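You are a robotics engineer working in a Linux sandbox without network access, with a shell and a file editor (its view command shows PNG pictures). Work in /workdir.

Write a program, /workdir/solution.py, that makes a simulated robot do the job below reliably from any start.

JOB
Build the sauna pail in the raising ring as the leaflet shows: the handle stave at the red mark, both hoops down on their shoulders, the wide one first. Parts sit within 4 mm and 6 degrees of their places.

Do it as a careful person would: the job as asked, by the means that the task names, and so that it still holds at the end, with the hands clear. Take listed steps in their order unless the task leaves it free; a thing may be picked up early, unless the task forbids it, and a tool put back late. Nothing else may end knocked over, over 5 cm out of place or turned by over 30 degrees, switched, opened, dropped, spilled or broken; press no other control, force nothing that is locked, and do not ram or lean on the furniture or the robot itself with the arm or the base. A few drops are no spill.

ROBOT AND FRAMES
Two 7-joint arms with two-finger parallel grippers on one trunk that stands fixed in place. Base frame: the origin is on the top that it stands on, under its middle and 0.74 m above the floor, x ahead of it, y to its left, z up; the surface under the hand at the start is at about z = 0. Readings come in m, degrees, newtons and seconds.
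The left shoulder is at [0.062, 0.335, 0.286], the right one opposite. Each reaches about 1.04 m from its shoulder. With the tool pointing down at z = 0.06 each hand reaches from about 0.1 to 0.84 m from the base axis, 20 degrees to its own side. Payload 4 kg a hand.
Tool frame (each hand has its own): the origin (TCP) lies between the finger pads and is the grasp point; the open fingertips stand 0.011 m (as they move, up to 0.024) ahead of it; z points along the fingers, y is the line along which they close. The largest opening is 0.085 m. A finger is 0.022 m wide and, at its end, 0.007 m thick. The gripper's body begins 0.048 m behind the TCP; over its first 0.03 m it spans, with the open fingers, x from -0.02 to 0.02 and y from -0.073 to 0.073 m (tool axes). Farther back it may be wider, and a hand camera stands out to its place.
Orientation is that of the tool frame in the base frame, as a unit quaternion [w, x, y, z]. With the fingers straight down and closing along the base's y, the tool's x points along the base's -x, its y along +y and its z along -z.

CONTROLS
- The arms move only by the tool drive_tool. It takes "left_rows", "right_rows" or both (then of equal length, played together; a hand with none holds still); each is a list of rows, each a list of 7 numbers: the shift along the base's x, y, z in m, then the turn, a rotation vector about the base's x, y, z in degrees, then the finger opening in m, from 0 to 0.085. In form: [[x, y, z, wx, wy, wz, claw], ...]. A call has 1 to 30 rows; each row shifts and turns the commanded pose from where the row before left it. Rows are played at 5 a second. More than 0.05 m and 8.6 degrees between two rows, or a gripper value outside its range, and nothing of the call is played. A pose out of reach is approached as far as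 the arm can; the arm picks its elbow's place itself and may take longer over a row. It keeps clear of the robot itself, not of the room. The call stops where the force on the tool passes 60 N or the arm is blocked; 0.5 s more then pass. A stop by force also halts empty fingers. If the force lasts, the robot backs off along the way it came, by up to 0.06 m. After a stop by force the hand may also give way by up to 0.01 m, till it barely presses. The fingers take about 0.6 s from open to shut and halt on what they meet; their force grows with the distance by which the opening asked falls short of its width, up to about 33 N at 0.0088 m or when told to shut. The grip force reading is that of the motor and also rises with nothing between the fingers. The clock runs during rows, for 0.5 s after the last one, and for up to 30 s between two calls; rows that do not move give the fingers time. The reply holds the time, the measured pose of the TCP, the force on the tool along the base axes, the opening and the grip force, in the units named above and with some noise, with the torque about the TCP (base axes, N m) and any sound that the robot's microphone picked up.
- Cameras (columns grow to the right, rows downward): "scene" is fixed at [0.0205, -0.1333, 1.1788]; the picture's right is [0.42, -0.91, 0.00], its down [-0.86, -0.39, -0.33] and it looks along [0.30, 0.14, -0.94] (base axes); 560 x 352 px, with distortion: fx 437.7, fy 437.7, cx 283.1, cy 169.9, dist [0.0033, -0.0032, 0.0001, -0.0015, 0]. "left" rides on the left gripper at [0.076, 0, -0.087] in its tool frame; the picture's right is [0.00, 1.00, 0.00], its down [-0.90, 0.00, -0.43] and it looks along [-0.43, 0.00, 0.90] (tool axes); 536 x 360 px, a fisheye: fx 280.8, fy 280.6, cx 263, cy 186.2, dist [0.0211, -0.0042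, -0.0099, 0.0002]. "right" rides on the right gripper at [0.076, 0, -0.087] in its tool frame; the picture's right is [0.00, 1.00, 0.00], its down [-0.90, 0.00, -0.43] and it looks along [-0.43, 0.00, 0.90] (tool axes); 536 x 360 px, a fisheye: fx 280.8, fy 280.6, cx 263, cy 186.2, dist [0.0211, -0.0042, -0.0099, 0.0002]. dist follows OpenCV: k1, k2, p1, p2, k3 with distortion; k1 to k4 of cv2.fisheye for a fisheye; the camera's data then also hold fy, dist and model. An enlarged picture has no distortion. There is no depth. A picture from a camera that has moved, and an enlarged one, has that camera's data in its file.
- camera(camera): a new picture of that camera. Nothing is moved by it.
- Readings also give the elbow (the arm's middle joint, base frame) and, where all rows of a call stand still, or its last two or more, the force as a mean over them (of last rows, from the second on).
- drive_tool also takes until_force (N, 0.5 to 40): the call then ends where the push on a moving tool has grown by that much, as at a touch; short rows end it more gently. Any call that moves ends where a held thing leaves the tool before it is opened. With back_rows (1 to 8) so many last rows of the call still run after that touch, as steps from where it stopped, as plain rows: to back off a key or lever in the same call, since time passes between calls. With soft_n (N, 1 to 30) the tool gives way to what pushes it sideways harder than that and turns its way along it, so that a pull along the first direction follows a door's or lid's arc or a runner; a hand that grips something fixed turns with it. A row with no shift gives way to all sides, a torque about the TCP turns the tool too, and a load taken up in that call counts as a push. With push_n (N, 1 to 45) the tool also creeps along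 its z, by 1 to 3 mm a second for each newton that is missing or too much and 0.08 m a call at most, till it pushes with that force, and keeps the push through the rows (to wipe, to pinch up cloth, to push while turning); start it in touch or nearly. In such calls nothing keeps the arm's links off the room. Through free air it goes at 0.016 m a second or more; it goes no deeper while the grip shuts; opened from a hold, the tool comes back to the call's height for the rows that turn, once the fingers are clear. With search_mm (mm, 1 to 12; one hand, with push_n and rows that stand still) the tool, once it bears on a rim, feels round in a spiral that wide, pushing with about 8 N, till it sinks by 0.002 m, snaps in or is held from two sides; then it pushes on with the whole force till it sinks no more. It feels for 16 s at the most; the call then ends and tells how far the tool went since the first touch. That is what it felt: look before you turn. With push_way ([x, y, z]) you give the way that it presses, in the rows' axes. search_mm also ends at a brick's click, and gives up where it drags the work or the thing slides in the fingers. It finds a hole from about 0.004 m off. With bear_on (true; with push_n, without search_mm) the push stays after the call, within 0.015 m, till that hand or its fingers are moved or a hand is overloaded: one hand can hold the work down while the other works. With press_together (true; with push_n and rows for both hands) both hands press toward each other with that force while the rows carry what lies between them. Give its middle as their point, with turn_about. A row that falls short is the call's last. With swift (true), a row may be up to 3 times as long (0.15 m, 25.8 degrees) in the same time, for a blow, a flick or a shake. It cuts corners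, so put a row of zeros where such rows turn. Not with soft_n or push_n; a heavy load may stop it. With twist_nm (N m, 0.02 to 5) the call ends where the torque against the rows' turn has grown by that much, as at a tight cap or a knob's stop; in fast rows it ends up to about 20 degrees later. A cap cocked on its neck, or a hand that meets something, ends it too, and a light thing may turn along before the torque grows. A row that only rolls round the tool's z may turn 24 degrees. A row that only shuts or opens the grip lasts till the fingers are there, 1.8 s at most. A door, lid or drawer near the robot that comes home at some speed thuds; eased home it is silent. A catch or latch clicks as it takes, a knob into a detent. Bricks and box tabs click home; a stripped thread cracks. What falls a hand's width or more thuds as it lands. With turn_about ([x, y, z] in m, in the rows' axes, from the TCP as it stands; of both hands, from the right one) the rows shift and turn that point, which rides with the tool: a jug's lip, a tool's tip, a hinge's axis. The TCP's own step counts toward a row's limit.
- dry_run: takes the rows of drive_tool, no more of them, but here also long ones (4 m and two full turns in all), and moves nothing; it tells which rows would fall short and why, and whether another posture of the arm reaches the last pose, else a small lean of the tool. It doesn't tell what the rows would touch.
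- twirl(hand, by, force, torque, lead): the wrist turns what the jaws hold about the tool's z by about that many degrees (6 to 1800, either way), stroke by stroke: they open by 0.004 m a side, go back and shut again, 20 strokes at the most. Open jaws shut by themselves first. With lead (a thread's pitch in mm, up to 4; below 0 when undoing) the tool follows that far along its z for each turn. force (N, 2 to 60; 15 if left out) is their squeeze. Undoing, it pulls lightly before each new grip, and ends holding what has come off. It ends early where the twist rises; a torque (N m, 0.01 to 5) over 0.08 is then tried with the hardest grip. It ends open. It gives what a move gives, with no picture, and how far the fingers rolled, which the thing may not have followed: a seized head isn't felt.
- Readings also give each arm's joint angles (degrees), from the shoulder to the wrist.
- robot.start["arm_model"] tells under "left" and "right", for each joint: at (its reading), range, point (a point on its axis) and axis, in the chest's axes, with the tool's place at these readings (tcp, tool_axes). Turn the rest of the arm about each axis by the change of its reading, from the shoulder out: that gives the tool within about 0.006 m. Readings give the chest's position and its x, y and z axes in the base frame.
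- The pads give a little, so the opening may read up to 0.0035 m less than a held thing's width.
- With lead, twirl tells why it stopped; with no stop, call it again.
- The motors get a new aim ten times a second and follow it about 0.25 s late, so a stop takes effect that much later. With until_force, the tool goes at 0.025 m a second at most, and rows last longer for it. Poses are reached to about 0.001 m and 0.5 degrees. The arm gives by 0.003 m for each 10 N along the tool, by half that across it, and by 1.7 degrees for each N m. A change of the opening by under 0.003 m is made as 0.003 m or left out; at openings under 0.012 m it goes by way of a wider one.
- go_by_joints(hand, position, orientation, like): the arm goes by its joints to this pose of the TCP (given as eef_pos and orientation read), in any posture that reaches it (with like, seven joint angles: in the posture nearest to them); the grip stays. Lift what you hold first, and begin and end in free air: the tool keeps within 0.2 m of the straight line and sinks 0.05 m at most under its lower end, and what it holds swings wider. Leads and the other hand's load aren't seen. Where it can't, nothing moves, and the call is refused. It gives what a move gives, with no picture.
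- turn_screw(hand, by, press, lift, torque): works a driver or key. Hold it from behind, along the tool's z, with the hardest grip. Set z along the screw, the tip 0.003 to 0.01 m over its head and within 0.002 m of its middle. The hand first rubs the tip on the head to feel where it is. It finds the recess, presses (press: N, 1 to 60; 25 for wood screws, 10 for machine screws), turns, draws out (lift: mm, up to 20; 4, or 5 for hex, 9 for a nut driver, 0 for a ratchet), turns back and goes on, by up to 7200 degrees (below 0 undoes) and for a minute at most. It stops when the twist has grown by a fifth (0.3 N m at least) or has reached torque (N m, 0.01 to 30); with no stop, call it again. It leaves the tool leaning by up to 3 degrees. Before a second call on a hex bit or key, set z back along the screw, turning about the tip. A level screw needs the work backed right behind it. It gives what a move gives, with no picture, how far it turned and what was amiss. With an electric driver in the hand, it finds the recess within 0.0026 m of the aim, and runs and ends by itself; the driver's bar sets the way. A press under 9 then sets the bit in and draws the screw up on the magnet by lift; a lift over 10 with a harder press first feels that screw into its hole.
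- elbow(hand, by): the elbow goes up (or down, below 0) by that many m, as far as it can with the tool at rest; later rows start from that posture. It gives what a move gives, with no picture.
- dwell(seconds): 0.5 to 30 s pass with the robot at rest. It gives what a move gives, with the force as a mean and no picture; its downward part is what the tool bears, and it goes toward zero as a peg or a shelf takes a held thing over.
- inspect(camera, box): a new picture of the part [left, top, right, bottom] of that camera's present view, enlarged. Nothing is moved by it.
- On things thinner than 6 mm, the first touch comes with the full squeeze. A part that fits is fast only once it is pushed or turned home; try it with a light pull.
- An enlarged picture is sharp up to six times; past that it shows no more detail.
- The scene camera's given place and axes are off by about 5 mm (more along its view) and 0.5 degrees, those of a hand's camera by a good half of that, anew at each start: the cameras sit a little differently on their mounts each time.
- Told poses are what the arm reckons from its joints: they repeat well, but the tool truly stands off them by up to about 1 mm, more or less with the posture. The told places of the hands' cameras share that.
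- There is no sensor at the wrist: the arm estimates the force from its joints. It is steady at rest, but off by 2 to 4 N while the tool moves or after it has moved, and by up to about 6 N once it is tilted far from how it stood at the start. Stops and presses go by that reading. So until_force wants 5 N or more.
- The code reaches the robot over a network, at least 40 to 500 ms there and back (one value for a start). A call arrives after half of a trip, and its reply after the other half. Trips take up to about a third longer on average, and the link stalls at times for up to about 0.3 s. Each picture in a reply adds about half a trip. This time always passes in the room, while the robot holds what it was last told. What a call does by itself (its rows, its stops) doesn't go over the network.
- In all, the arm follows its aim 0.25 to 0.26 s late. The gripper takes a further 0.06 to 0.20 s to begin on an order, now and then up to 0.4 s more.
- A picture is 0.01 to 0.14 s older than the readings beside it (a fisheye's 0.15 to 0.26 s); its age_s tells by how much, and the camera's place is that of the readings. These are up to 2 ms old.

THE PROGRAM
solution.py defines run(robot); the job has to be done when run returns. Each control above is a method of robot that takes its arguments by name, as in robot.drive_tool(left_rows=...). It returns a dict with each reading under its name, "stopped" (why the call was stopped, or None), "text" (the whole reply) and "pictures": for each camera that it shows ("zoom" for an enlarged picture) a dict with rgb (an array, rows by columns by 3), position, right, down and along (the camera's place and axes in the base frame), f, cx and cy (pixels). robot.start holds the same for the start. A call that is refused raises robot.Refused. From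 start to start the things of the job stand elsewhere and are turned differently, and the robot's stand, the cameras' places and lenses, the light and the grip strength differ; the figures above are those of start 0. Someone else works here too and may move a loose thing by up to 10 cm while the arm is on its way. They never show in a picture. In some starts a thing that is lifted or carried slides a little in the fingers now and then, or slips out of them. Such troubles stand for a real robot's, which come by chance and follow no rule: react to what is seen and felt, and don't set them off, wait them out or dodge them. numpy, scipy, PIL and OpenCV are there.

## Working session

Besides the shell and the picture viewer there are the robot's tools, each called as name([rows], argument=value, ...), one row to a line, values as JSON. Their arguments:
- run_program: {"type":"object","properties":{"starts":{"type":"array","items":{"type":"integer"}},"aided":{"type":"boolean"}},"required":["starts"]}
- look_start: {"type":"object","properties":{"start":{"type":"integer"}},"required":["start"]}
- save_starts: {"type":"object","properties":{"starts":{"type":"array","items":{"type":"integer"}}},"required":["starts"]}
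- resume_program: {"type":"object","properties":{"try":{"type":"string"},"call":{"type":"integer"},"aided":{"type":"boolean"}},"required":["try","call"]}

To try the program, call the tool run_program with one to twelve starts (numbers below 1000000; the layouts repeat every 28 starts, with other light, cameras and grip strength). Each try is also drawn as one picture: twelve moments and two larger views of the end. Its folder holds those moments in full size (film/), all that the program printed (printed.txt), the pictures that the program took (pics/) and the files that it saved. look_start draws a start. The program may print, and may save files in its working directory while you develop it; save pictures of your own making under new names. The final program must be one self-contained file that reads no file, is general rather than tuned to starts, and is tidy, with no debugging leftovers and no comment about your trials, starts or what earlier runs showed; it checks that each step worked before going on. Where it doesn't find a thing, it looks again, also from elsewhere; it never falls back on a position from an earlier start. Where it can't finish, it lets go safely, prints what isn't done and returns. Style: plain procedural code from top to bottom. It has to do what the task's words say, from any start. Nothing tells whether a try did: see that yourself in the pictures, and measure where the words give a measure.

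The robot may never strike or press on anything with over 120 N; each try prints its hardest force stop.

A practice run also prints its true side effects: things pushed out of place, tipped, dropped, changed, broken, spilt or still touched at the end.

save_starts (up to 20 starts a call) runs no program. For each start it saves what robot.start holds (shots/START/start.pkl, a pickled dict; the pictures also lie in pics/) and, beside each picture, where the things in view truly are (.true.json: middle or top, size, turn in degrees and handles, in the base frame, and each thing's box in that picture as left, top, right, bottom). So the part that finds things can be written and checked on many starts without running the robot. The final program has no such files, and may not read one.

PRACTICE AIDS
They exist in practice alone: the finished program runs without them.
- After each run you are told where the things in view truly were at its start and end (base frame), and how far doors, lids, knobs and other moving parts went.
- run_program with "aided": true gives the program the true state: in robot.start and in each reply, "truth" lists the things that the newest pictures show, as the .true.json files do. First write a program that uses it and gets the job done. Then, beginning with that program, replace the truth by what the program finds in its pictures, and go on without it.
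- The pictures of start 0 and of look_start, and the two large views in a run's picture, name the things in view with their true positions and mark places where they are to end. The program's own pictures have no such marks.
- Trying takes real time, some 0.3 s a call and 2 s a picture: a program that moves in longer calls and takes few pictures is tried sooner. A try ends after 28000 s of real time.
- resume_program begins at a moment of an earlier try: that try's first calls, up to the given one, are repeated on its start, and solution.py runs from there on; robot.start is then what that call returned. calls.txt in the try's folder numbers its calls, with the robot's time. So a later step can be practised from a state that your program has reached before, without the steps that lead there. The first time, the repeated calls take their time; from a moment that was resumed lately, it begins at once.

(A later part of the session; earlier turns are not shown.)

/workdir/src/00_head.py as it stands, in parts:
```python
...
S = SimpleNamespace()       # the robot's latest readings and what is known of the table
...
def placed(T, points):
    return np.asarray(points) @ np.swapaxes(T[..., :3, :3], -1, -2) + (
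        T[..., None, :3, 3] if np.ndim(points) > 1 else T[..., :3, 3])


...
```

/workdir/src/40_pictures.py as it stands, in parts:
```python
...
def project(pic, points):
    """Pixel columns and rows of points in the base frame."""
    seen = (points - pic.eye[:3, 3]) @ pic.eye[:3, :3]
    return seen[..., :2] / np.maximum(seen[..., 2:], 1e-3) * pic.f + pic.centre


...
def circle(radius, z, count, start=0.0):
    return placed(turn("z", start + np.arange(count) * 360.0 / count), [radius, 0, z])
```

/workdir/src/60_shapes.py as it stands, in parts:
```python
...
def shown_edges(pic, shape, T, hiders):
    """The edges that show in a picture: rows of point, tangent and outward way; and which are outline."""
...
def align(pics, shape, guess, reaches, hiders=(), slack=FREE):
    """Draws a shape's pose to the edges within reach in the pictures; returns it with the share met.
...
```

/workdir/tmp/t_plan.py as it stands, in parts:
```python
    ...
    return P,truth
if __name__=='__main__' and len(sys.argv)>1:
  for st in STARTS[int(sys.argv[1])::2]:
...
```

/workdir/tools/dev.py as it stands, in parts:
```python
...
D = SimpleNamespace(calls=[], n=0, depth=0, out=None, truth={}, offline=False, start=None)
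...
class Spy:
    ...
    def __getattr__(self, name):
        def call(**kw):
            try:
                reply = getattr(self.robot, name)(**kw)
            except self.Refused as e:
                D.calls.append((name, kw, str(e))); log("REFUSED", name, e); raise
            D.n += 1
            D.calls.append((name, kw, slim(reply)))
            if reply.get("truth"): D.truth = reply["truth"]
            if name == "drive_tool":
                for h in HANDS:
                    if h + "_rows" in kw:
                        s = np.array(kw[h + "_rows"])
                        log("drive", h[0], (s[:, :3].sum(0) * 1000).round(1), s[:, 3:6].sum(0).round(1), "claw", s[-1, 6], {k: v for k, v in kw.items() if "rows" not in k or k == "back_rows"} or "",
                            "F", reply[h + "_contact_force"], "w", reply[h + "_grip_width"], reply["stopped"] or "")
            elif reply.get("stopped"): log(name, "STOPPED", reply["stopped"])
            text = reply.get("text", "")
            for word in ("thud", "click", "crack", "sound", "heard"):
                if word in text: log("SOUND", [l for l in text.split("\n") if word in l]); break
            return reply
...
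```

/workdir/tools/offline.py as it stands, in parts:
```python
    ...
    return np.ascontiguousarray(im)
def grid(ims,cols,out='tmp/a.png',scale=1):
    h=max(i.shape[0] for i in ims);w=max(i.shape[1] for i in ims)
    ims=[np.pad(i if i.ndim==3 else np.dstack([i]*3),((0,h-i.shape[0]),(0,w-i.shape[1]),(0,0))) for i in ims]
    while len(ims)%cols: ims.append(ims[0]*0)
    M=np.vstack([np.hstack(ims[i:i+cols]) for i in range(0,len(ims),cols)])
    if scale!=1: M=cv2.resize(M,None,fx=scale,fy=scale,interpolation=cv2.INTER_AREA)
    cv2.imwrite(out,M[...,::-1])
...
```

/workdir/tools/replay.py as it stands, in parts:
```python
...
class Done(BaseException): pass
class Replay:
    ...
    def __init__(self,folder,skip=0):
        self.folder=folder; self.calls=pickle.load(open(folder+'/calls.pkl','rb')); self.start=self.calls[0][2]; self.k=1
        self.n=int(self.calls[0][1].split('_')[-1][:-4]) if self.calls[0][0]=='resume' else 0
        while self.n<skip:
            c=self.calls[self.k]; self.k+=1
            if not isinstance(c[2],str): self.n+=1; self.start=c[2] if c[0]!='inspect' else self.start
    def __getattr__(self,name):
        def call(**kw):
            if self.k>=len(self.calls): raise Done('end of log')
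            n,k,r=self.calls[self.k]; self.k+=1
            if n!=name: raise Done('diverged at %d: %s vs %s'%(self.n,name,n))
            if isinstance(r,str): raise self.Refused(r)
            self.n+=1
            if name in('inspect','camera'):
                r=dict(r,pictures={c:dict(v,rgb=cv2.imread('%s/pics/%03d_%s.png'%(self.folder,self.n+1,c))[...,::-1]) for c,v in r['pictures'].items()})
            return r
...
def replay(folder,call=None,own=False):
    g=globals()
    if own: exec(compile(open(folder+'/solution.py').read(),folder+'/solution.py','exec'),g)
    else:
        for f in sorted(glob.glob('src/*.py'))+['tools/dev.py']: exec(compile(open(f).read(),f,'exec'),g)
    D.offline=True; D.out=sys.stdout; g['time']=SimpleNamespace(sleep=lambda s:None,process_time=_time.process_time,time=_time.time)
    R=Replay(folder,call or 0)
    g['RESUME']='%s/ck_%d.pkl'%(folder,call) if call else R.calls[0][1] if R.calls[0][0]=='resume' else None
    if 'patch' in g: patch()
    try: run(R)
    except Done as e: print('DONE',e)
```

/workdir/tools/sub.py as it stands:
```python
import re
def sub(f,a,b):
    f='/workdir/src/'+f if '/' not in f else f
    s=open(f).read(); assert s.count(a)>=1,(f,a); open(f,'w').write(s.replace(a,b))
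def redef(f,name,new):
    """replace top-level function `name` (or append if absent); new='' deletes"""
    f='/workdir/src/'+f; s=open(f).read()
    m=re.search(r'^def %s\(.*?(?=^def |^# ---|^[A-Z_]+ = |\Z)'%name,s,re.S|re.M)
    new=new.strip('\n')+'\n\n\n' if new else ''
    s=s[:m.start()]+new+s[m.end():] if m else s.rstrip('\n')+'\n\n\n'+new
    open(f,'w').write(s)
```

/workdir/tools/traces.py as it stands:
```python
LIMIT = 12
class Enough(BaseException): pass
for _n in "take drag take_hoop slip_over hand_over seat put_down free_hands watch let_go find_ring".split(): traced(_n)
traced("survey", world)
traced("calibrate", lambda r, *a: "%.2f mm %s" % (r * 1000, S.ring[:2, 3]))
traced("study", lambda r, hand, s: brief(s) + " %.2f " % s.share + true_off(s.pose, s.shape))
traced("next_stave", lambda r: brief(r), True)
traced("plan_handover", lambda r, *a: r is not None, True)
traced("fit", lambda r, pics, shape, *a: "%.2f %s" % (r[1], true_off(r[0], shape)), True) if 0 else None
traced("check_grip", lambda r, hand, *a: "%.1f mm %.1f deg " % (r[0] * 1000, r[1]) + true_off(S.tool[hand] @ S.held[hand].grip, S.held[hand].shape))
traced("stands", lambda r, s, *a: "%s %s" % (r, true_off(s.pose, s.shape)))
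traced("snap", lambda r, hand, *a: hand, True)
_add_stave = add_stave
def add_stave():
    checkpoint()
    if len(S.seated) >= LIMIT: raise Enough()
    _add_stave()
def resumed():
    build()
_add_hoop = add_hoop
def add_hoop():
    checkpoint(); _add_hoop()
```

```bash
cd /workdir; for s in 0 2 5 9; do echo == $s; grep -h "stands [0-9]\|SETBACK\|SOUND\|REFUSED\|STOPPED\|hoop share" runs/009_start$s/log.txt | cut -c1-170; done
```

```text
== 0
[  51  176.7]   REFUSED go_by_joints it found no way there; nothing moved
[  80  248.5]     stands 0 0.65 [-0.8  0.3 -0.3  0.  -1.2 -0.8]
[ 122  359.3]     stands 1 0.59 [-0.  -1.  -1.4 -1.   0.3 -0.8]
[ 137  393.4]   !!SETBACK in seat the stave cannot go in as it is held
[ 180  523.2]     stands 2 0.70 [ 1.4  0.6 -1.9 -0.   0.3  0.6]
[ 194  555.6]   !!SETBACK in seat the stave cannot go in as it is held
[ 251  737.1]     stands 3 0.68 [ 1.4  0.1 -1.5 -0.2  0.4  1. ]
[ 261  774.6]   !!SETBACK in study a stave is not where it was seen
[ 320  948.9]     stands 4 0.62 [ 0.2 -0.1 -1.1  0.  -1.   0.3]
[ 359 1050.5]     stands 5 0.60 [ 0.8  0.8 -0.6 -0.   0.6  0.6]
[ 396 1147.6]     stands 6 0.63 [ 1.2 -0.  -0.9  0.3  0.3  1.1]
[ 424 1219.3]     stands 7 0.67 [ 0.4  0.7 -1.4 -0.2  0.5  0.7]
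[ 465 1322.6]     stands 8 0.66 [-1.7 -0.3 -1.5 -0.6  2.6  2. ]
[ 506 1431.0]     stands 9 0.66 [-0.  -0.4 -2.1 -0.   0.3  1.5]
[ 547 1536.5]     stands 10 0.58 [ 0.2 -0.6 -1.6 -0.   0.4  0.7]
[ 553 1552.9]   hoop share 0.7859940004006436
[ 581 1620.8]   hoop share 0.716314749225886
== 2
[  79  246.2]     stands 0 0.55 [-0.2  0.6 -1.1  0.1 -0.6  0.5]
[  94  283.7]   !!SETBACK in seat the stave cannot go in as it is held
[ 125  387.4]   !!SETBACK in seat the stave cannot go in as it is held
[ 158  493.9]   go_by_joints STOPPED stopped (right hand): the held thing left the tool; the commanded pose is now the measured one
[ 158  493.9]   SOUND ['heard: thud']
[ 158  497.4]   !!SETBACK in hand_over the right arm was stopped: stopped (right hand): the held thing left the tool; the commanded pose is now the measured one
[ 215  655.8]     stands 1 0.64 [-0.1  0.1 -1.1  0.1 -1.3  0.4]
[ 259  767.5]     stands 2 0.65 [ 0.2  0.4 -1.1 -0.1  0.4 -1.1]
[ 276  817.4]   REFUSED go_by_joints it found no way there; nothing moved
[ 304  879.4]     stands 3 0.67 [ 0.3 -0.2 -1.8 -0.   0.5 -1. ]
[ 319  917.3]   REFUSED go_by_joints it found no way there; nothing moved
[ 362 1027.8]     stands 4 0.57 [ 0.4  0.3 -1.9  0.4  0.8 -0. ]
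[ 408 1148.3]     stands 5 0.52 [ 0.6  0.1 -1.  -0.2  0.5  0.3]
[ 423 1193.4]   !!SETBACK in take the right hand was stopped while lifting
[ 467 1328.0]     REFUSED go_by_joints it found no way there; nothing moved
[ 468 1332.4]     REFUSED go_by_joints it found no way there; nothing moved
[ 482 1361.7]     stands 6 0.54 [ 0.7  0.5 -0.9  0.4  0.7 -0.1]
[ 489 1382.4]   !!SETBACK in study a stave is not where it was seen
== 5
[  76  246.4]     stands 0 0.61 [-0.2  0.  -0.3 -0.1 -0.4 -0.3]
[ 118  344.4]     stands 1 0.52 [ 0.2 -0.2  1.1 -0.   0.5 -1.1]
[ 160  444.5]   !!SETBACK in seat the stave does not go down into the groove
[ 218  618.8]     stands 2 0.61 [-0.2  0.3 -2.  -0.   0.1 -0.4]
[ 257  725.6]     stands 3 0.64 [ 1.2 -0.5  0.  -0.1  0.1  0.8]
[ 298  835.3]     stands 4 0.40 [ 1.  -1.2 -2.6  2.8 -0.   0.2]
[ 340  939.4]     stands 5 0.67 [ 1.6  2.4 -2.3  0.2  0.2 -0.3]
[ 340  939.4]   !!SETBACK in seat the stave does not stand in its place
[ 363 1014.5]   !!SETBACK in take a part was moved while the hand came for it
[ 393 1118.2]   REFUSED go_by_joints it found no way there; nothing moved
[ 445 1275.2]     stands 5 0.63 [ 1.3  0.7 -1.8  0.   0.3  0.4]
[ 503 1419.0]   !!SETBACK in seat the stave does not go down into the groove
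[ 563 1596.6]     stands 6 0.57 [-0.8  0.  -2.2 -0.1  2.9  1. ]
[ 604 1695.5]     stands 7 0.56 [ 0.8  0.3 -2.1  0.2  0.2  1.3]
[ 646 1797.6]     stands 8 0.58 [ 0.4  0.3 -1.1  0.1  0.3  0.3]
[ 698 1926.3]     stands 9 0.61 [ 0.6  0.3 -1.   0.1  0.4  1.1]
[ 698 1926.3]   !!SETBACK in next_stave no stave for the next place is to be seen
== 9
[  80  238.8]     stands 0 0.64 [-1.8 -0.2  0.3  0.1 -2.5  0. ]
[ 110  313.4]   REFUSED go_by_joints it found no way there; nothing moved
[ 111  316.1]   REFUSED go_by_joints it found no way there; nothing moved
[ 125  344.9]     stands 1 0.53 [ 1.  -0.2 -0.9 -0.6  0.4 -1. ]
[ 155  409.0]     stands 2 0.74 [ 0.8 -0.4 -1.3  0.1 -0.7 -0.9]
[ 185  474.9]     stands 3 0.69 [ 2.   1.2 -1.8  0.4  0.4  1.2]
[ 213  541.4]   !!SETBACK in seat the stave cannot go in as it is held
[ 272  717.8]     stands 4 0.66 [ 0.3 -1.3 -2.2 -0.2  0.2 -1.1]
[ 286  750.9]   !!SETBACK in seat the stave cannot go in as it is held
[ 317  871.4]   !!SETBACK in take the left hand met something on its way: stopped in row 8 (left hand): the held thing left the tool; the commanded pose is now the measur
[ 380 1044.1]     stands 5 0.63 [ 0.1 -0.8 -2.9 -0.1  0.2 -1.1]
[ 394 1081.8]   REFUSED go_by_joints it found no way there; nothing moved
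[ 421 1154.5]     stands 6 0.68 [ 0.2  0.8  0.4  0.1  0.2 -0.4]
[ 468 1281.8]     stands 7 0.60 [ 0.3  0.3 -2.  -0.1  0.1  0.4]
[ 499 1362.8]   REFUSED go_by_joints it found no way there; nothing moved
[ 513 1403.7]     stands 8 0.67 [ 0.4 -0.2 -0.5 -0.1 -0.5 -0.5]
[ 557 1520.0]     stands 9 0.60 [-0.2  0.1 -1.9  0.   0.1  0.4]
[ 604 1633.3]     stands 10 0.44 [-0.1  0.  -1.9 -0.9  0.4  1.8]
[ 612 1651.6]   hoop share 0.6842808398824719
[ 642 1724.0]   hoop share 0.7543812343234411
```

View /workdir/runs/009_start0/film.png

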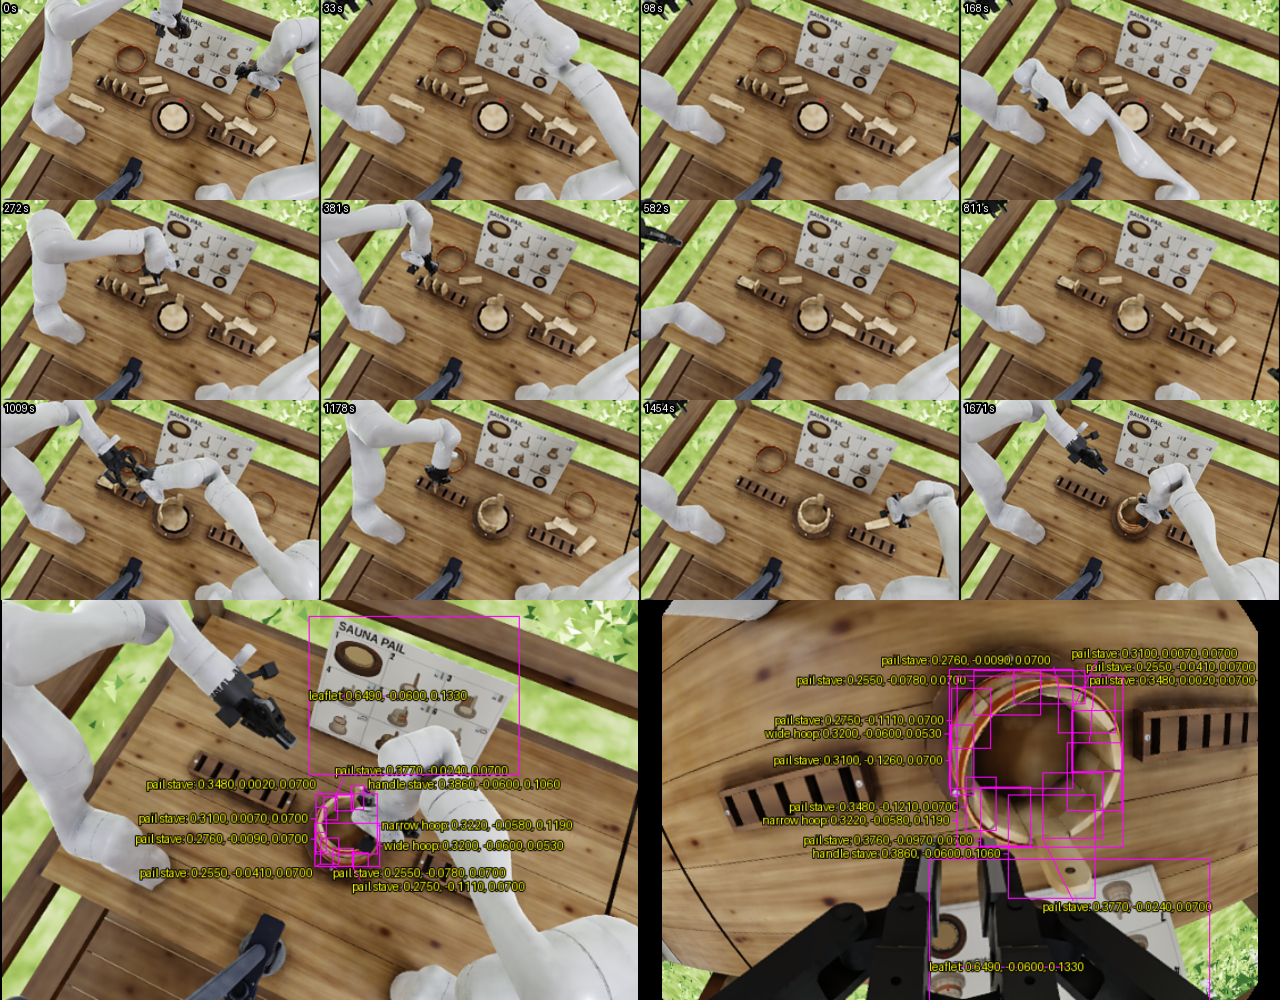

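```bash
cd /workdir && f(){ awk -v a=$2 -v b=$3 '/^\[/{n=substr($0,2,4)+0} n>=a&&n<=b' runs/$1/log.txt | grep -v "snap ->" | cut -c1-${4:-165}; }; declare -f f > tools/f.sh; f 009_start0 122 143; echo; f 009_start0 548 604; echo; f 009_start9 605 664 | grep -v "drive r\|drive l" 
```

```text
[ 122  359.3]   stands <stave [ 0.377 -0.024  0.07 ] z1.00> [pic,pic]
[ 122  359.3]     stands 1 0.59 [-0.  -1.  -1.4 -1.   0.3 -0.8]
[ 122  359.3]   stands -> True truth pail stave [0. 0. 1.] tilt 0 (mine 4) (0.0s)
[ 122  359.3] CHECKPOINT seated 2 hoops 0
[ 122  359.3] next_stave -> [<stave [0.336 0.296 0.065] z1.00>,<plan left open 0.026 cost 0.7 direct>] (0.6s)
[ 122  359.3] study left <stave [0.336 0.296 0.065] z1.00>
[ 128  374.8] study -> <stave [0.335 0.296 0.066] z1.00> 0.53 truth pail stave [-0.  0.  0.] tilt 0 (mine 3) (1.5s)
[ 128  374.8] take <stave [0.335 0.296 0.066] z1.00> <plan left open 0.026 cost 0.7 direct> [pic,pic]
[ 130  381.0]   drive l [0. 0. 0.] [0. 0. 0.] claw 0.026  F [2.7, 1.4, 0.3] w 0.0265 
[ 132  382.6]   drive l [ -0.3   1.1 -29.9] [-0.2  0.1 -0.3] claw 0.026 {'until_force': 15} F [2.6, 2.3, 0.2] w 0.0265 
[ 133  385.3]   drive l [ -6.2   1.3 -34.2] [-0.2 -0.   0.4] claw 0.026 {'until_force': 15} F [1.4, 1.6, 1.8] w 0.0265 
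[ 134  387.5]   drive l [0. 0. 0.] [0. 0. 0.] claw 0.0  F [1.3, 1.7, 2.2] w 0.0097 
[ 135  389.0]   drive l [ 0.  0. 35.] [0. 0. 0.] claw 0.0 {'until_force': 25} F [3.6, 0.4, 0.5] w 0.0097 
[ 136  391.4]   drive l [  0.    0.  106.7] [0. 0. 0.] claw 0.0  F [2.9, 0.9, 0.0] w 0.0097 
[ 137  393.4] check_grip left [pic]
[ 137  393.4] check_grip -> 14.4 mm 2.9 deg truth pail stave [  5.  -0. -15.] tilt 1 (mine 3) (0.0s)
[ 137  393.4] seat left
[ 137  393.4]   !!SETBACK in seat the stave cannot go in as it is held
[ 137  393.4] free_hands
[ 137  393.4]   put_down left
[ 139  395.3]     drive l [  -0.5   -0.7 -150. ] [ 0.2  0.1 -0. ] claw 0.0 {'until_force': 7} F [1.6, 1.4, 0.5] w 0.0097 stopped in row 25 (left hand): the force on 
[ 139  401.2]     let_go left 0.0277
[ 140  401.2]       drive l [0. 0. 0.] [0. 0. 0.] claw 0.0277  F [1.6, 1.6, -0.1] w 0.0275 
[ 141  402.6]       drive l [ 9.4 -3.4 38.7] [0. 0. 0.] claw 0.0277 {'until_force': 20} F [3.2, 2.1, -0.9] w 0.0275 
[ 141  405.1] survey

[ 553 1552.9]   hoop share 0.7859940004006436
[ 553 1552.9]   take <part [0.517 0.271 0.01 ] z1.00> <plan left open 0.026 cost -1.1 > [pic,pic]
[ 555 1556.1]     drive l [0. 0. 0.] [0. 0. 0.] claw 0.026  F [-0.3, 2.1, 1.1] w 0.0265 
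[ 557 1557.3]     drive l [   0.4   -0.  -103.1] [ 0.2  0.  -0.1] claw 0.026 {'until_force': 15} F [3.2, 1.5, 1.6] w 0.0265 
[ 558 1563.0]     drive l [ -0.   -0.1 -34.4] [-0.2 -0.2 -0.2] claw 0.026 {'until_force': 15} F [1.0, 1.3, -0.7] w 0.0265 
[ 559 1565.4]     drive l [0. 0. 0.] [0. 0. 0.] claw 0.0  F [1.3, 1.9, -1.4] w 0.0041 
[ 560 1566.9]     drive l [ 0.  0. 35.] [0. 0. 0.] claw 0.0 {'until_force': 25} F [2.7, 1.4, -3.7] w 0.0041 
[ 561 1569.1]     drive l [  0.    0.  115.7] [0. 0. 0.] claw 0.0  F [1.5, 1.2, -2.5] w 0.0041 
[ 562 1571.0]   check_grip left [pic]
[ 562 1571.0]   check_grip -> 1.8 mm 6.6 deg truth wide hoop [-1.  0.  0.] tilt 1 (mine 2) (0.1s)
[ 562 1571.0] slip_over left
[ 565 1578.6]   watch left
[ 568 1585.1]   check_grip left [pic,pic]
[ 568 1585.1]   check_grip -> 1.3 mm 4.2 deg truth wide hoop [-1.  0.  0.] tilt 0 (mine 0) (0.1s)
[ 569 1585.1]   drive l [-5.8 -0.8  1. ] [-0.2  0.   4.1] claw 0.0 {'until_force': 7} F [0.6, 1.3, -1.3] w 0.0041 
[ 570 1588.2]   drive l [ -0.2   0.2 -77.9] [-0.  -0.1  0.1] claw 0.0 {'until_force': 7} F [2.5, 1.0, -1.5] w 0.0041 
[ 571 1592.3]   drive l [ -1.   -0.2 -22.6] [-0.1 -0.1  0.1] claw 0.0 {'until_force': 7} F [0.9, 0.5, -1.6] w 0.0041 
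[ 571 1594.0]   let_go left 0.0160
[ 572 1594.0]     drive l [0. 0. 0.] [0. 0. 0.] claw 0.016  F [2.5, 0.2, -0.6] w 0.0159 
[ 573 1595.6]     drive l [-0.4  1.5 40. ] [0. 0. 0.] claw 0.016 {'until_force': 20} F [0.6, 2.0, 1.2] w 0.0159 
[ 574 1598.1]   drive l [ 0.  0. 70.] [0. 0. 0.] claw 0.016  F [0.8, 3.8, -0.7] w 0.0159 
[ 576 1599.7] CHECKPOINT seated 11 hoops 1
[ 576 1599.7] take_hoop <part [ 0.564 -0.424  0.007] z1.00>
[ 581 1620.8]   hoop share 0.716314749225886
[ 581 1620.8]   take <part [ 0.564 -0.424  0.006] z1.00> <plan right open 0.026 cost -1.6 > [pic,pic]
[ 583 1624.6]     drive r [0. 0. 0.] [0. 0. 0.] claw 0.026  F [2.5, -1.1, 0.5] w 0.0265 
[ 585 1626.2]     drive r [   0.4    0.6 -110.8] [ 0.  -0.2 -0. ] claw 0.026 {'until_force': 15} F [0.9, -1.5, 0.1] w 0.0265 
[ 586 1632.4]     drive r [  0.6  -0.1 -35.4] [-0.1  0.2 -0.1] claw 0.026 {'until_force': 15} F [0.8, -1.6, 0.8] w 0.0265 
[ 587 1634.8]     drive r [0. 0. 0.] [0. 0. 0.] claw 0.0  F [0.5, -2.0, 1.3] w 0.0035 
[ 588 1636.3]     drive r [ 0.  0. 35.] [0. 0. 0.] claw 0.0 {'until_force': 25} F [1.5, -1.1, -1.4] w 0.0035 
[ 589 1638.5]     drive r [  0.    0.  116.3] [0. 0. 0.] claw 0.0  F [1.8, -1.5, -3.4] w 0.0035 
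[ 590 1640.4]   check_grip right [pic]
[ 590 1640.4]   check_grip -> 2.1 mm 4.4 deg truth narrow hoop [ 0.  0. -0.] tilt 1 (mine 0) (0.1s)
[ 590 1640.4] slip_over right
[ 592 1648.4]   watch right
[ 595 1654.9]   check_grip right [pic,pic]
[ 595 1654.9]   check_grip -> 1.1 mm 0.5 deg truth narrow hoop [0. 1. 0.] tilt 1 (mine 0) (0.1s)
[ 596 1654.9]   drive r [-0.9 -0.5 -1. ] [ 0.4 -0.1 -0. ] claw 0.0 {'until_force': 7} F [1.2, -2.1, -2.1] w 0.0035 
[ 597 1657.5]   drive r [ -0.1   0.1 -77.6] [-0.1  0.2 -0. ] claw 0.0 {'until_force': 7} F [2.0, -2.3, 0.3] w 0.0035 
[ 598 1661.6]   drive r [  0.4   0.6 -17.7] [ 0.1  0.1 -0.2] claw 0.0 {'until_force': 7} F [3.7, -0.1, 2.6] w 0.0035 
[ 598 1663.3]   let_go right 0.0160
[ 599 1663.3]     drive r [0. 0. 0.] [0. 0. 0.] claw 0.016  F [2.3, -0.1, -1.2] w 0.0159 
[ 600 1665.2]     drive r [ 0.2 -0.7 40. ] [0. 0. 0.] claw 0.016 {'until_force': 20} F [1.9, -1.6, -2.0] w 0.0159 
[ 601 1667.6]   drive r [ 0.  0. 70.] [0. 0. 0.] claw 0.016  F [2.2, -0.6, -2.8] w 0.0159 

[ 612 1651.6]   hoop share 0.6842808398824719
[ 612 1651.6]   take <part [0.537 0.3   0.01 ] z1.00> <plan left open 0.026 cost -1.0 > [pic,pic]
[ 621 1673.7]   check_grip left [pic]
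[ 621 1673.7]   check_grip -> 2.0 mm 1.2 deg truth wide hoop [ 0. -1.  0.] tilt 1 (mine 1) (0.1s)
[ 621 1673.7] slip_over left
[ 623 1682.1]   watch left
[ 628 1693.8]   check_grip left [pic,pic]
[ 628 1693.8]   check_grip -> 0.8 mm 5.8 deg truth wide hoop [-1. -0.  0.] tilt 1 (mine 1) (0.1s)
[ 631 1701.6]   let_go left 0.0160
[ 636 1706.3] CHECKPOINT seated 11 hoops 1
[ 636 1706.3] take_hoop <part [ 0.495 -0.356  0.007] z1.00>
[ 642 1724.0]   hoop share 0.7543812343234411
[ 642 1724.0]   take <part [ 0.496 -0.356  0.007] z1.00> <plan right open 0.026 cost -1.8 > [pic,pic]
[ 651 1744.7]   check_grip right [pic]
[ 651 1744.7]   check_grip -> 2.3 mm 0.6 deg truth narrow hoop [-0. -0.  1.] tilt 1 (mine 1) (0.1s)
[ 651 1744.7] slip_over right
[ 653 1750.2]   watch right
[ 656 1756.5]   check_grip right [pic,pic]
[ 656 1756.5]   check_grip -> 1.3 mm 9.0 deg truth narrow hoop [-1.  1. -0.] tilt 1 (mine 1) (0.1s)
[ 659 1764.7]   let_go right 0.0160
```

```bash
cd /workdir && cat > tmp/r1.py <<'EOF'
exec(open('tools/replay.py').read())
IMS=[]
def overlay(pic,items,scale=1,hiders=()):
    im=np.ascontiguousarray(np.clip(pic.rgb*170,0,255).astype(np.uint8))
    for k,(shape,T) in enumerate(items):
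        e,o=shown_edges(pic,shape,T,hiders)
        for uv in project(pic,placed(T,e[:,0])): cv2.circle(im,tuple(np.round(uv).astype(int)),1,[(0,0,255),(255,0,0),(0,255,0)][k],-1)
    return im
def grid(ims,cols,out='tmp/a.png',scale=1):
    h=max(i.shape[0] for i in ims);w=max(i.shape[1] for i in ims)
    ims=[np.pad(i if i.ndim==3 else np.dstack([i]*3),((0,h-i.shape[0]),(0,w-i.shape[1]),(0,0))) for i in ims]
    while len(ims)%cols: ims.append(ims[0]*0)
    M=np.vstack([np.hstack(ims[i:i+cols]) for i in range(0,len(ims),cols)])
    cv2.imwrite(out,cv2.resize(M,None,fx=scale,fy=scale,interpolation=cv2.INTER_AREA)[...,::-1])
def patch():
    g=globals(); old=g['check_grip']; D.out=open('/dev/null','w')
    def check_grip(hand,pics,turned=False):
        part=S.held[hand]; E=S.tool[hand]@part.grip
        r=old(hand,pics,turned); T=S.tool[hand]@part.grip
        print(D.n,len(pics),r,align(pics,part.shape,E,(0.0015,0.001))[1],align(pics,part.shape,T,(0.0015,0.001))[1])
        IMS.append(overlay(pics[0],[(part.shape,E),(part.shape,T)])); raise Done('x')
    g['check_grip']=check_grip
if __name__=='__main__':
  for r,c in (('009_start0',122),('009_start0',180),('009_start2',79),('009_start9',185),('009_start9',125),('009_start9',155)):
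    replay('runs/'+r,c,True)
  grid(IMS,3,scale=0.8)
EOF
ls runs/009_start0 | tr '\n' ' '; OMP_NUM_THREADS=1 python3 tmp/r1.py 2>&1 | tail -20
```

```text
calls.pkl calls.txt ck_122.pkl ck_154.pkl ck_180.pkl ck_212.pkl ck_251.pkl ck_256.pkl ck_275.pkl ck_280.pkl ck_320.pkl ck_359.pkl ck_36.pkl ck_396.pkl ck_424.pkl ck_465.pkl ck_506.pkl ck_547.pkl ck_576.pkl ck_80.pkl film film.png log.txt pics printed.txt solution.py     _add_stave()
    ~~~~~~~~~~^^
  File "runs/009_start0/solution.py", line 1576, in add_stave
    pics = study(hand, stave)
  File "runs/009_start0/solution.py", line 1785, in outer
    r = inner(*a, **k)
  File "runs/009_start0/solution.py", line 1156, in study
    pics = close_views(hand, middle, points, not_staves() + boxes_of(others))
  File "runs/009_start0/solution.py", line 1140, in close_views
    pic = look(hand, target, directions, 0.34, radius, costs)
  File "runs/009_start0/solution.py", line 589, in look
    return snap(hand, target, radius)
  File "runs/009_start0/solution.py", line 1785, in outer
    r = inner(*a, **k)
  File "runs/009_start0/solution.py", line 560, in snap
    reply = S.robot.inspect(camera=hand, box=np.r_[middle - half, middle + half].astype(int).tolist())
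  File "runs/009_start0/solution.py", line 1741, in call
    reply = getattr(self.robot, name)(**kw)
  File "<string>", line 21, in call
TypeError: 'NoneType' object is not subscriptable
```

```bash
cd /workdir && python3 - <<'EOF'
exec(open('tools/sub.py').read())
sub('tools/dev.py','D.calls.append((name, kw, str(e))); log','D.n += 1; D.calls.append((name, kw, str(e))); log')
s=open('tools/replay.py').read()
s=s.replace("        while self.n<skip:\n","        self.n0=self.n; old=int(folder.split('/')[1][:3])<10\n        while self.n<skip:\n")
s=s.replace("            if not isinstance(c[2],str): self.n+=1; self.start=c[2] if c[0]!='inspect' else self.start\n","            if not isinstance(c[2],str): self.start=c[2] if c[0]!='inspect' else self.start\n            self.n+=not(old and isinstance(c[2],str))\n")
s=s.replace("self.folder,self.n+1,c)","self.folder,self.n0+self.k,c)")
open('tools/replay.py','w').write(s)
EOF
OMP_NUM_THREADS=1 python3 tmp/r1.py 2>&1 | tail -20
```

```text
    _add_stave()
    ~~~~~~~~~~^^
  File "runs/009_start0/solution.py", line 1576, in add_stave
    pics = study(hand, stave)
  File "runs/009_start0/solution.py", line 1785, in outer
    r = inner(*a, **k)
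  File "runs/009_start0/solution.py", line 1156, in study
    pics = close_views(hand, middle, points, not_staves() + boxes_of(others))
  File "runs/009_start0/solution.py", line 1140, in close_views
    pic = look(hand, target, directions, 0.34, radius, costs)
  File "runs/009_start0/solution.py", line 589, in look
    return snap(hand, target, radius)
  File "runs/009_start0/solution.py", line 1785, in outer
    r = inner(*a, **k)
  File "runs/009_start0/solution.py", line 560, in snap
    reply = S.robot.inspect(camera=hand, box=np.r_[middle - half, middle + half].astype(int).tolist())
  File "runs/009_start0/solution.py", line 1741, in call
    reply = getattr(self.robot, name)(**kw)
  File "<string>", line 23, in call
TypeError: 'NoneType' object is not subscriptable
```

```bash
cd /workdir && ls runs/009_start0/pics | grep png | tr '\n' ' ' | head -c 1500; echo; grep -n inspect runs/009_start0/calls.txt | head -30 | cut -d' ' -f1 | tr '\n' ' '; ls runs/009_start0/pics | wc -l; grep -c inspect runs/009_start0/calls.txt; du -sh runs/009_start0
```

```text
000_left.png 000_right.png 000_scene.png 004_zoom.png 006_zoom.png 009_zoom.png 014_zoom.png 020_zoom.png 026_zoom.png 029_zoom.png 031_zoom.png 034_zoom.png 037_zoom.png 039_zoom.png 042_zoom.png 046_zoom.png 049_zoom.png 052_zoom.png 056_zoom.png 059_zoom.png 064_zoom.png 071_zoom.png 080_zoom.png 081_zoom.png 097_zoom.png 098_zoom.png 106_zoom.png 107_zoom.png 113_zoom.png 115_zoom.png 119_zoom.png 126_zoom.png 132_zoom.png 133_zoom.png 146_zoom.png 147_zoom.png 154_zoom.png 156_zoom.png 160_zoom.png 162_zoom.png 166_zoom.png 172_zoom.png 179_zoom.png 181_zoom.png 184_zoom.png 187_zoom.png 189_zoom.png 192_zoom.png 196_zoom.png 198_zoom.png 201_zoom.png 207_zoom.png 211_zoom.png 212_zoom.png 220_zoom.png 221_zoom.png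 224_zoom.png 226_zoom.png 229_zoom.png 236_zoom.png 244_zoom.png 246_zoom.png 248_zoom.png 251_zoom.png 253_zoom.png 255_zoom.png 258_zoom.png 260_zoom.png 264_zoom.png 270_zoom.png 275_zoom.png 276_zoom.png 289_zoom.png 290_zoom.png 297_zoom.png 298_zoom.png 301_zoom.png 303_zoom.png 307_zoom.png 309_zoom.png 312_zoom.png 314_zoom.png 316_zoom.png 319_zoom.png 322_zoom.png 324_zoom.png 327_zoom.png 329_zoom.png 332_zoom.png 335_zoom.png 338_zoom.png 344_zoom.png 350_zoom.png 351_zoom.png 362_zoom.png 363_zoom.png 370_zoom.png 371_zoom.png 375_zoom.png 377_zoom.png 380_zoom.png 386_zoom.png 390_zoom.png 391_zoom.png 403_zoom.png 404_zoom.png 411_zoom.png 412_zoom.png 416_zoom.png 418_zoom.png 421_zoom.png 427_zoom.png 431_zoom.png 432_zoom.png 442_zoom.png 443
3:3 5:5 7:7 10:10 13:13 17:17 19:19 21:21 23:23 25:25 27:27 29:29 32:32 34:34 36:36 39:39 41:41 45:45 51:51 57:57 58:58 71:71 72:72 79:79 80:80 85:85 87:87 90:90 96:96 101:101 344
169
86M	runs/009_start0
```

```bash
cd /workdir && python3 - <<'EOF'
s=open('tools/replay.py').read()
s=s.replace("cv2.imread('%s/pics/%03d_%s.png'%(self.folder,self.n0+self.k,c))","cv2.imread(self.files[sum(x[0]=='inspect' for x in self.calls[:self.k])-1])")
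s=s.replace("        self.n0=self.n;","        self.files=sorted(glob.glob(folder+'/pics/*_zoom.png'),key=lambda f:int(f.split('/')[-1].split('_')[0]))[-sum(x[0]=='inspect' for x in self.calls):]\n        self.n0=self.n;")
open('tools/replay.py','w').write(s)
EOF
OMP_NUM_THREADS=1 python3 tmp/r1.py 2>&1 | tail -20
```

```text
137 1 (np.float64(0.014409875200363267), np.float64(2.9184728416655803)) 0.4170304922554665 0.5823202080103199
DONE x
194 1 (np.float64(0.015014913512071442), np.float64(4.0353227241406096)) 0.5210463951466721 0.5669987165215993
DONE x
94 1 (np.float64(0.00730077225190111), np.float64(0.5426563223691745)) 0.577968028010612 0.540486782320623
DONE x
201 1 (np.float64(0.0136347105127649), np.float64(3.7635803536117685)) 0.48702165975231476 0.5724954780667124
DONE x
141 1 (np.float64(0.0015918028206749516), np.float64(0.9406133136474905)) 0.5365947568705941 0.5854671112260164
DONE x
171 1 (np.float64(0.009684785481643721), np.float64(5.614313010036487)) 0.446170089062788 0.484506195793716
DONE x
```

View /workdir/tmp/a.png

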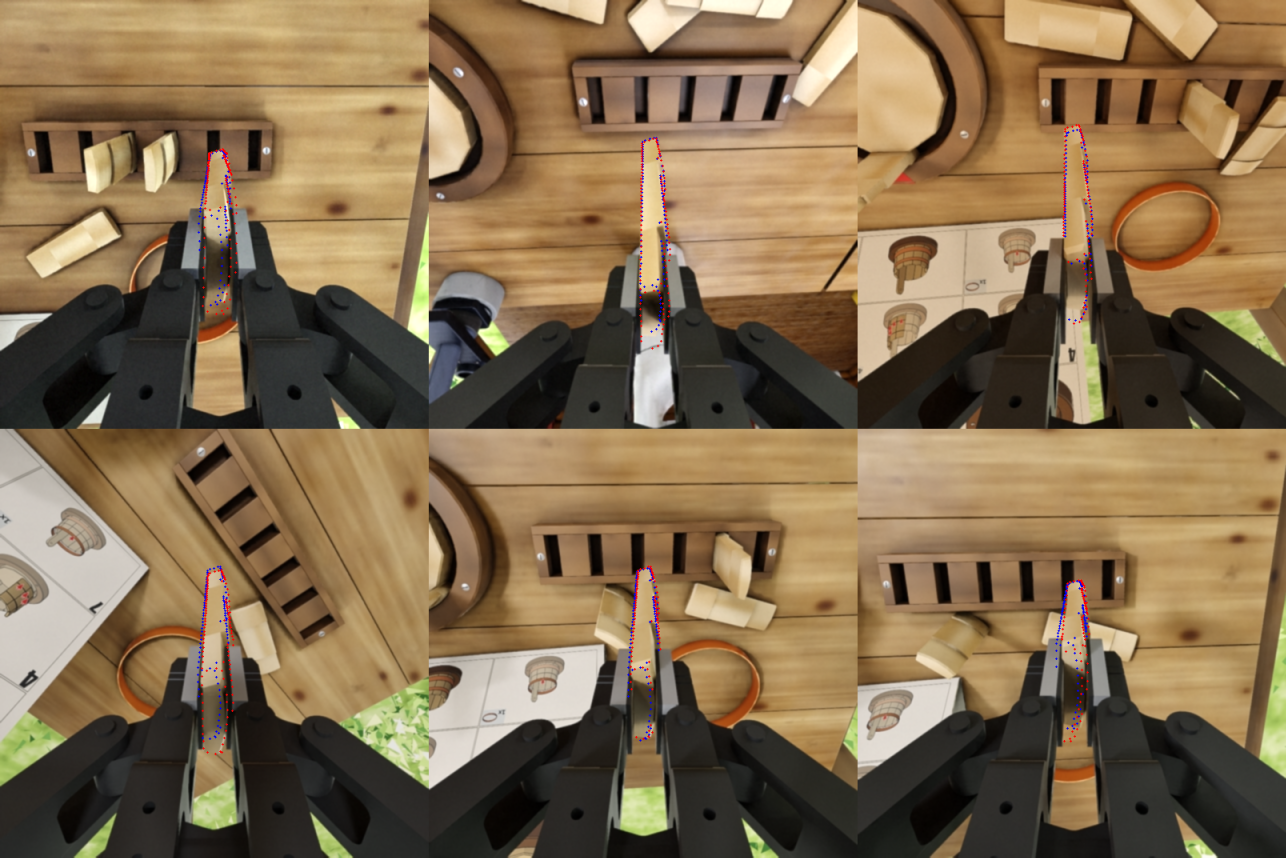

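```bash
cd /workdir && . tools/f.sh; f 009_start2 143 158 150; echo; f 009_start2 415 423 150; echo; f 009_start5 131 163 150; echo; f 009_start5 325 340 150; echo ; f 009_start9 305 317 150
```

```text
[ 147  469.8] study -> <stave [0.272 0.325 0.007] z-0.02> 0.74 truth pail stave [-0.  0.  0.] tilt 95 (mine 91) (2.7s)
[ 147  469.8] take <stave [0.272 0.325 0.007] z-0.02> <plan right open 0.044 cost 6.5 > [pic,pic]
[ 150  478.7]   drive r [0. 0. 0.] [0. 0. 0.] claw 0.044  F [4.2, 2.7, -0.3] w 0.0439 
[ 152  480.0]   drive r [   0.3    0.1 -112.3] [-0.  -0.1  0.1] claw 0.044 {'until_force': 15} F [3.1, 0.0, 1.1] w 0.0439 
[ 153  485.8]   drive r [  6.2   9.  -32.9] [-0.  -0.1  0.1] claw 0.044 {'until_force': 15} F [0.1, 0.2, 3.3] w 0.0439 
[ 154  488.0]   drive r [0. 0. 0.] [0. 0. 0.] claw 0.0  F [2.0, 0.3, 2.5] w 0.0389 
[ 155  489.7]   drive r [ 0.  0. 35.] [0. 0. 0.] claw 0.0 {'until_force': 25} F [3.4, 1.7, -0.6] w 0.0389 
[ 156  492.0]   drive r [  0.    0.  115.7] [0. 0. 0.] claw 0.0  F [2.2, 1.5, -3.1] w 0.0389 
[ 157  493.9] check_grip right [pic]
[ 157  493.9] check_grip -> 1.4 mm 0.5 deg truth pail stave [-0. -0.  0.] tilt 95 (mine 91) (0.0s)
[ 157  493.9] hand_over right
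[ 157  493.9]   plan_handover -> True (0.2s)
[ 158  493.9]   go_by_joints STOPPED stopped (right hand): the held thing left the tool; the commanded pose is now the measured one
[ 158  493.9]   SOUND ['heard: thud']
[ 158  497.4]   !!SETBACK in hand_over the right arm was stopped: stopped (right hand): the held thing left the tool; the commanded pose is now the me
[ 158  497.4] free_hands
[ 158  497.4] survey

[ 415 1171.9] study -> <stave [ 0.241 -0.266  0.006] z-0.02> 0.63 truth pail stave [0. 0. 1.] tilt 95 (mine 91) (2.1s)
[ 415 1171.9] take <stave [ 0.241 -0.266  0.006] z-0.02> <plan right open 0.060 cost 1.7 > [pic,pic]
[ 417 1177.5]   drive r [0. 0. 0.] [0. 0. 0.] claw 0.06  F [3.3, 2.5, -0.2] w 0.0605 
[ 419 1179.0]   drive r [  -0.1   -0.6 -113.1] [ 0.1 -0.1 -0.1] claw 0.06 {'until_force': 15} F [2.6, 5.0, 0.2] w 0.0605 
[ 420 1184.8]   drive r [ -9.   -1.6 -34.4] [0.  0.2 0. ] claw 0.06 {'until_force': 15} F [3.0, 3.1, -0.9] w 0.0605 
[ 421 1187.1]   drive r [0. 0. 0.] [0. 0. 0.] claw 0.0  F [3.0, 3.0, -0.7] w 0.0408 
[ 422 1189.1]   drive r [ 0.  0. 35.] [0. 0. 0.] claw 0.0 {'until_force': 25} F [3.7, 3.6, -2.4] w 0.0408 
[ 423 1191.4]   drive r [  0.    0.  115.5] [0. 0. 0.] claw 0.0  F [3.7, 2.7, -3.4] w 0.0 stopped in row 6 (right hand): the held thing left the tool;
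[ 423 1193.4]   !!SETBACK in take the right hand was stopped while lifting
[ 423 1193.4] free_hands
[ 423 1193.4] survey

[ 131  373.3]   drive r [ 0.  0. 35.] [0. 0. 0.] claw 0.0 {'until_force': 25} F [-0.8, 0.0, 0.3] w 0.0096 
[ 132  375.6]   drive r [  0.    0.  106.2] [0. 0. 0.] claw 0.0  F [-1.3, -0.6, -0.7] w 0.0096 
[ 133  377.5] check_grip right [pic]
[ 133  377.5] check_grip -> 3.0 mm 1.6 deg truth pail stave [-2. -2. -3.] tilt 0 (mine 4) (0.2s)
[ 133  377.5] seat right
[ 135  383.4]   watch right
[ 138  389.6]   check_grip right [pic,pic]
[ 138  389.6]   check_grip -> 5.0 mm 3.5 deg truth pail stave [0. 2. 2.] tilt 1 (mine 4) (0.0s)
[ 139  389.6]   drive r [  -9.9  -12.5 -102.6] [-0.5 -1.2  3.6] claw 0.0 {'until_force': 10} F [-1.2, 0.5, 0.9] w 0.0096 
[ 140  396.6]   drive r [ -6.2 -13.3  -4.5] [-0.1  0.1 -0.3] claw 0.0 {'until_force': 10} F [-0.3, -0.1, -0.6] w 0.0096 
[ 141  398.2]   drive r [  0.1   0.  -31.9] [ 0.4 -0.  -0.3] claw 0.0 {'until_force': 10} F [-1.1, -0.3, 0.8] w 0.0099 stopped in row 6 (right hand): 
[ 142  400.0]   drive r [ 0.4  0.3 14.5] [ 0.  -0.1  0.1] claw 0.0 {'until_force': 25} F [-1.5, 0.7, 0.2] w 0.0096 
[ 143  401.3]   drive r [ 6.1 13.5  2.6] [0.1 0.  0. ] claw 0.0 {'until_force': 25} F [-3.1, 0.2, 0.1] w 0.0096 
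[ 144  402.5]   drive r [  7.   13.9 106.8] [ 0.1 -0.1  0. ] claw 0.0 {'until_force': 25} F [-1.5, 1.1, 0.6] w 0.0096 
[ 144  407.6]   watch right
[ 146  407.6]   check_grip right [pic,pic]
[ 146  407.6]   check_grip -> 0.3 mm 0.1 deg truth pail stave [1. 2. 2.] tilt 1 (mine 4) (0.0s)
[ 147  407.6]   drive r [  -6.4  -13.2 -108. ] [0.  0.1 0.1] claw 0.0 {'until_force': 10} F [0.2, 0.5, 1.6] w 0.0096 
[ 148  415.0]   drive r [ -6.4 -12.1  -1.8] [ 0.   0.1 -0. ] claw 0.0 {'until_force': 10} F [-1.5, 1.4, 1.8] w 0.0096 
[ 149  416.5]   drive r [ -0.1  -0.9 -32.7] [0.  0.1 0.1] claw 0.0 {'until_force': 10} F [-1.1, -0.9, 1.6] w 0.0096 stopped in row 6 (right hand): the
[ 150  418.4]   drive r [-0.1 -0.8 12.3] [0.  0.2 0.1] claw 0.0 {'until_force': 25} F [-0.3, 0.7, -0.3] w 0.0096 
[ 151  419.7]   drive r [ 5.6 13.5  2.6] [-0.1 -0.1  0.2] claw 0.0 {'until_force': 25} F [-1.0, -1.5, 2.3] w 0.0096 
[ 152  420.9]   drive r [  6.8  14.4 107. ] [-0.1 -0.1 -0.4] claw 0.0 {'until_force': 25} F [-0.9, 0.0, -0.1] w 0.0096 
[ 152  426.0]   watch right
[ 154  426.0]   check_grip right [pic,pic]
[ 154  426.0]   check_grip -> 0.8 mm 1.1 deg truth pail stave [1. 2. 1.] tilt 1 (mine 4) (0.0s)
[ 155  426.0]   drive r [  -5.3  -15.9 -107.1] [0.2 0.8 0.4] claw 0.0 {'until_force': 10} F [-0.5, 1.0, 0.0] w 0.0096 
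[ 156  433.4]   drive r [ -5.  -12.8  -3.9] [-0.4  0.   0.2] claw 0.0 {'until_force': 10} F [-1.5, -0.4, -0.2] w 0.0096 
[ 157  435.1]   drive r [ -0.    0.6 -31.7] [ 0.1 -0.1 -0.2] claw 0.0 {'until_force': 10} F [-2.5, 0.6, 2.1] w 0.0096 stopped in row 6 (right hand): t
[ 158  436.9]   drive r [ 0.1  0.3 13.5] [ 0.2  0.  -0.1] claw 0.0 {'until_force': 25} F [-0.3, 0.2, 0.9] w 0.0096 
[ 159  438.1]   drive r [ 6.1 13.   2.6] [-0.2  0.2  0.4] claw 0.0 {'until_force': 25} F [-1.1, 0.2, 0.4] w 0.0096 
[ 160  439.4]   drive r [  7.1  14.6 107. ] [-0.3 -0.2 -0.2] claw 0.0 {'until_force': 25} F [-1.7, -0.1, 0.8] w 0.0096 
[ 160  444.5]   !!SETBACK in seat the stave does not go down into the groove
[ 160  444.5] free_hands
[ 160  444.5]   put_down right
[ 163  452.5]     drive r [   0.3   -0.7 -145.2] [-0.1 -0.   0.1] claw 0.0 {'until_force': 7} F [-0.7, 0.2, 1.9] w 0.0096 stopped in row 30 (right han
[ 163  459.1]     let_go right 0.0276

[ 329  915.8]   watch right
[ 332  923.0]   check_grip right [pic,pic]
[ 332  923.0]   check_grip -> 1.0 mm 0.9 deg truth pail stave [0. 1. 2.] tilt 1 (mine 4) (0.0s)
[ 333  923.0]   drive r [  16.8   -4.1 -106.5] [-0.4  0.6 -0.5] claw 0.0 {'until_force': 10} F [-1.1, -0.8, 0.4] w 0.0096 
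[ 334  930.2]   drive r [14.3 -2.9 -4.1] [ 0.1  0.3 -0. ] claw 0.0 {'until_force': 10} F [-2.4, -0.6, 1.0] w 0.0096 
[ 335  931.7]   drive r [ -0.5  -0.5 -32.1] [ 0.1 -0.1  0.3] claw 0.0 {'until_force': 10} F [-1.1, -0.2, 0.9] w 0.0096 
[ 335  934.2]   let_go right 0.0260
[ 336  934.2]     drive r [0. 0. 0.] [0. 0. 0.] claw 0.026  F [-0.7, 0.0, -0.7] w 0.0264 
[ 337  935.7]     drive r [ 5.2  6.7 39.1] [0. 0. 0.] claw 0.026 {'until_force': 20} F [-1.6, -0.3, 0.1] w 0.0264 
[ 338  938.1]   drive r [ 0.  0. 50.] [0. 0. 0.] claw 0.026  F [-1.4, 0.2, 1.4] w 0.0264 
[ 340  939.4]   stands <stave [ 0.207 -0.091  0.07 ] z1.00> [pic,pic]
[ 340  939.4]     stands 5 0.67 [ 1.6  2.4 -2.3  0.2  0.2 -0.3]
[ 340  939.4]   stands -> False truth pail stave [-2. -1.  1.] tilt 0 (mine 4) (0.0s)
[ 340  939.4]   !!SETBACK in seat the stave does not stand in its place
[ 340  939.4] free_hands
[ 340  939.4] survey

[ 310  849.4] study -> <stave [ 0.158 -0.134  0.004] z0.00> 0.72 truth pail stave [0. 1. 3.] tilt 95 (mine 90) (1.6s)
[ 310  849.4] take <stave [ 0.158 -0.134  0.004] z0.00> <plan left open 0.060 cost 2.5 > [pic,pic]
[ 312  858.7]   drive l [0. 0. 0.] [0. 0. 0.] claw 0.06  F [0.3, 1.1, 0.4] w 0.0608 
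[ 314  859.6]   drive l [   0.8   -0.2 -115.6] [-0.1 -0.1  0. ] claw 0.06 {'until_force': 15} F [-2.0, -1.1, -0.5] w 0.0608 
[ 315  865.4]   drive l [ -1.2  -1.5 -34.3] [-0.1 -0.1  0. ] claw 0.06 {'until_force': 15} F [-1.2, 0.1, 1.8] w 0.0608 
[ 316  867.4]   drive l [0. 0. 0.] [0. 0. 0.] claw 0.0  F [-1.3, 0.0, 1.8] w 0.0412 
[ 317  869.2]   drive l [ 0.  0. 35.] [0. 0. 0.] claw 0.0 {'until_force': 25} F [-0.8, -1.1, -1.8] w 0.0216 stopped in row 8 (left hand): the held thi
[ 317  871.4]   !!SETBACK in take the left hand met something on its way: stopped in row 8 (left hand): the held thing left the tool; the commanded po
[ 317  871.4] free_hands
```

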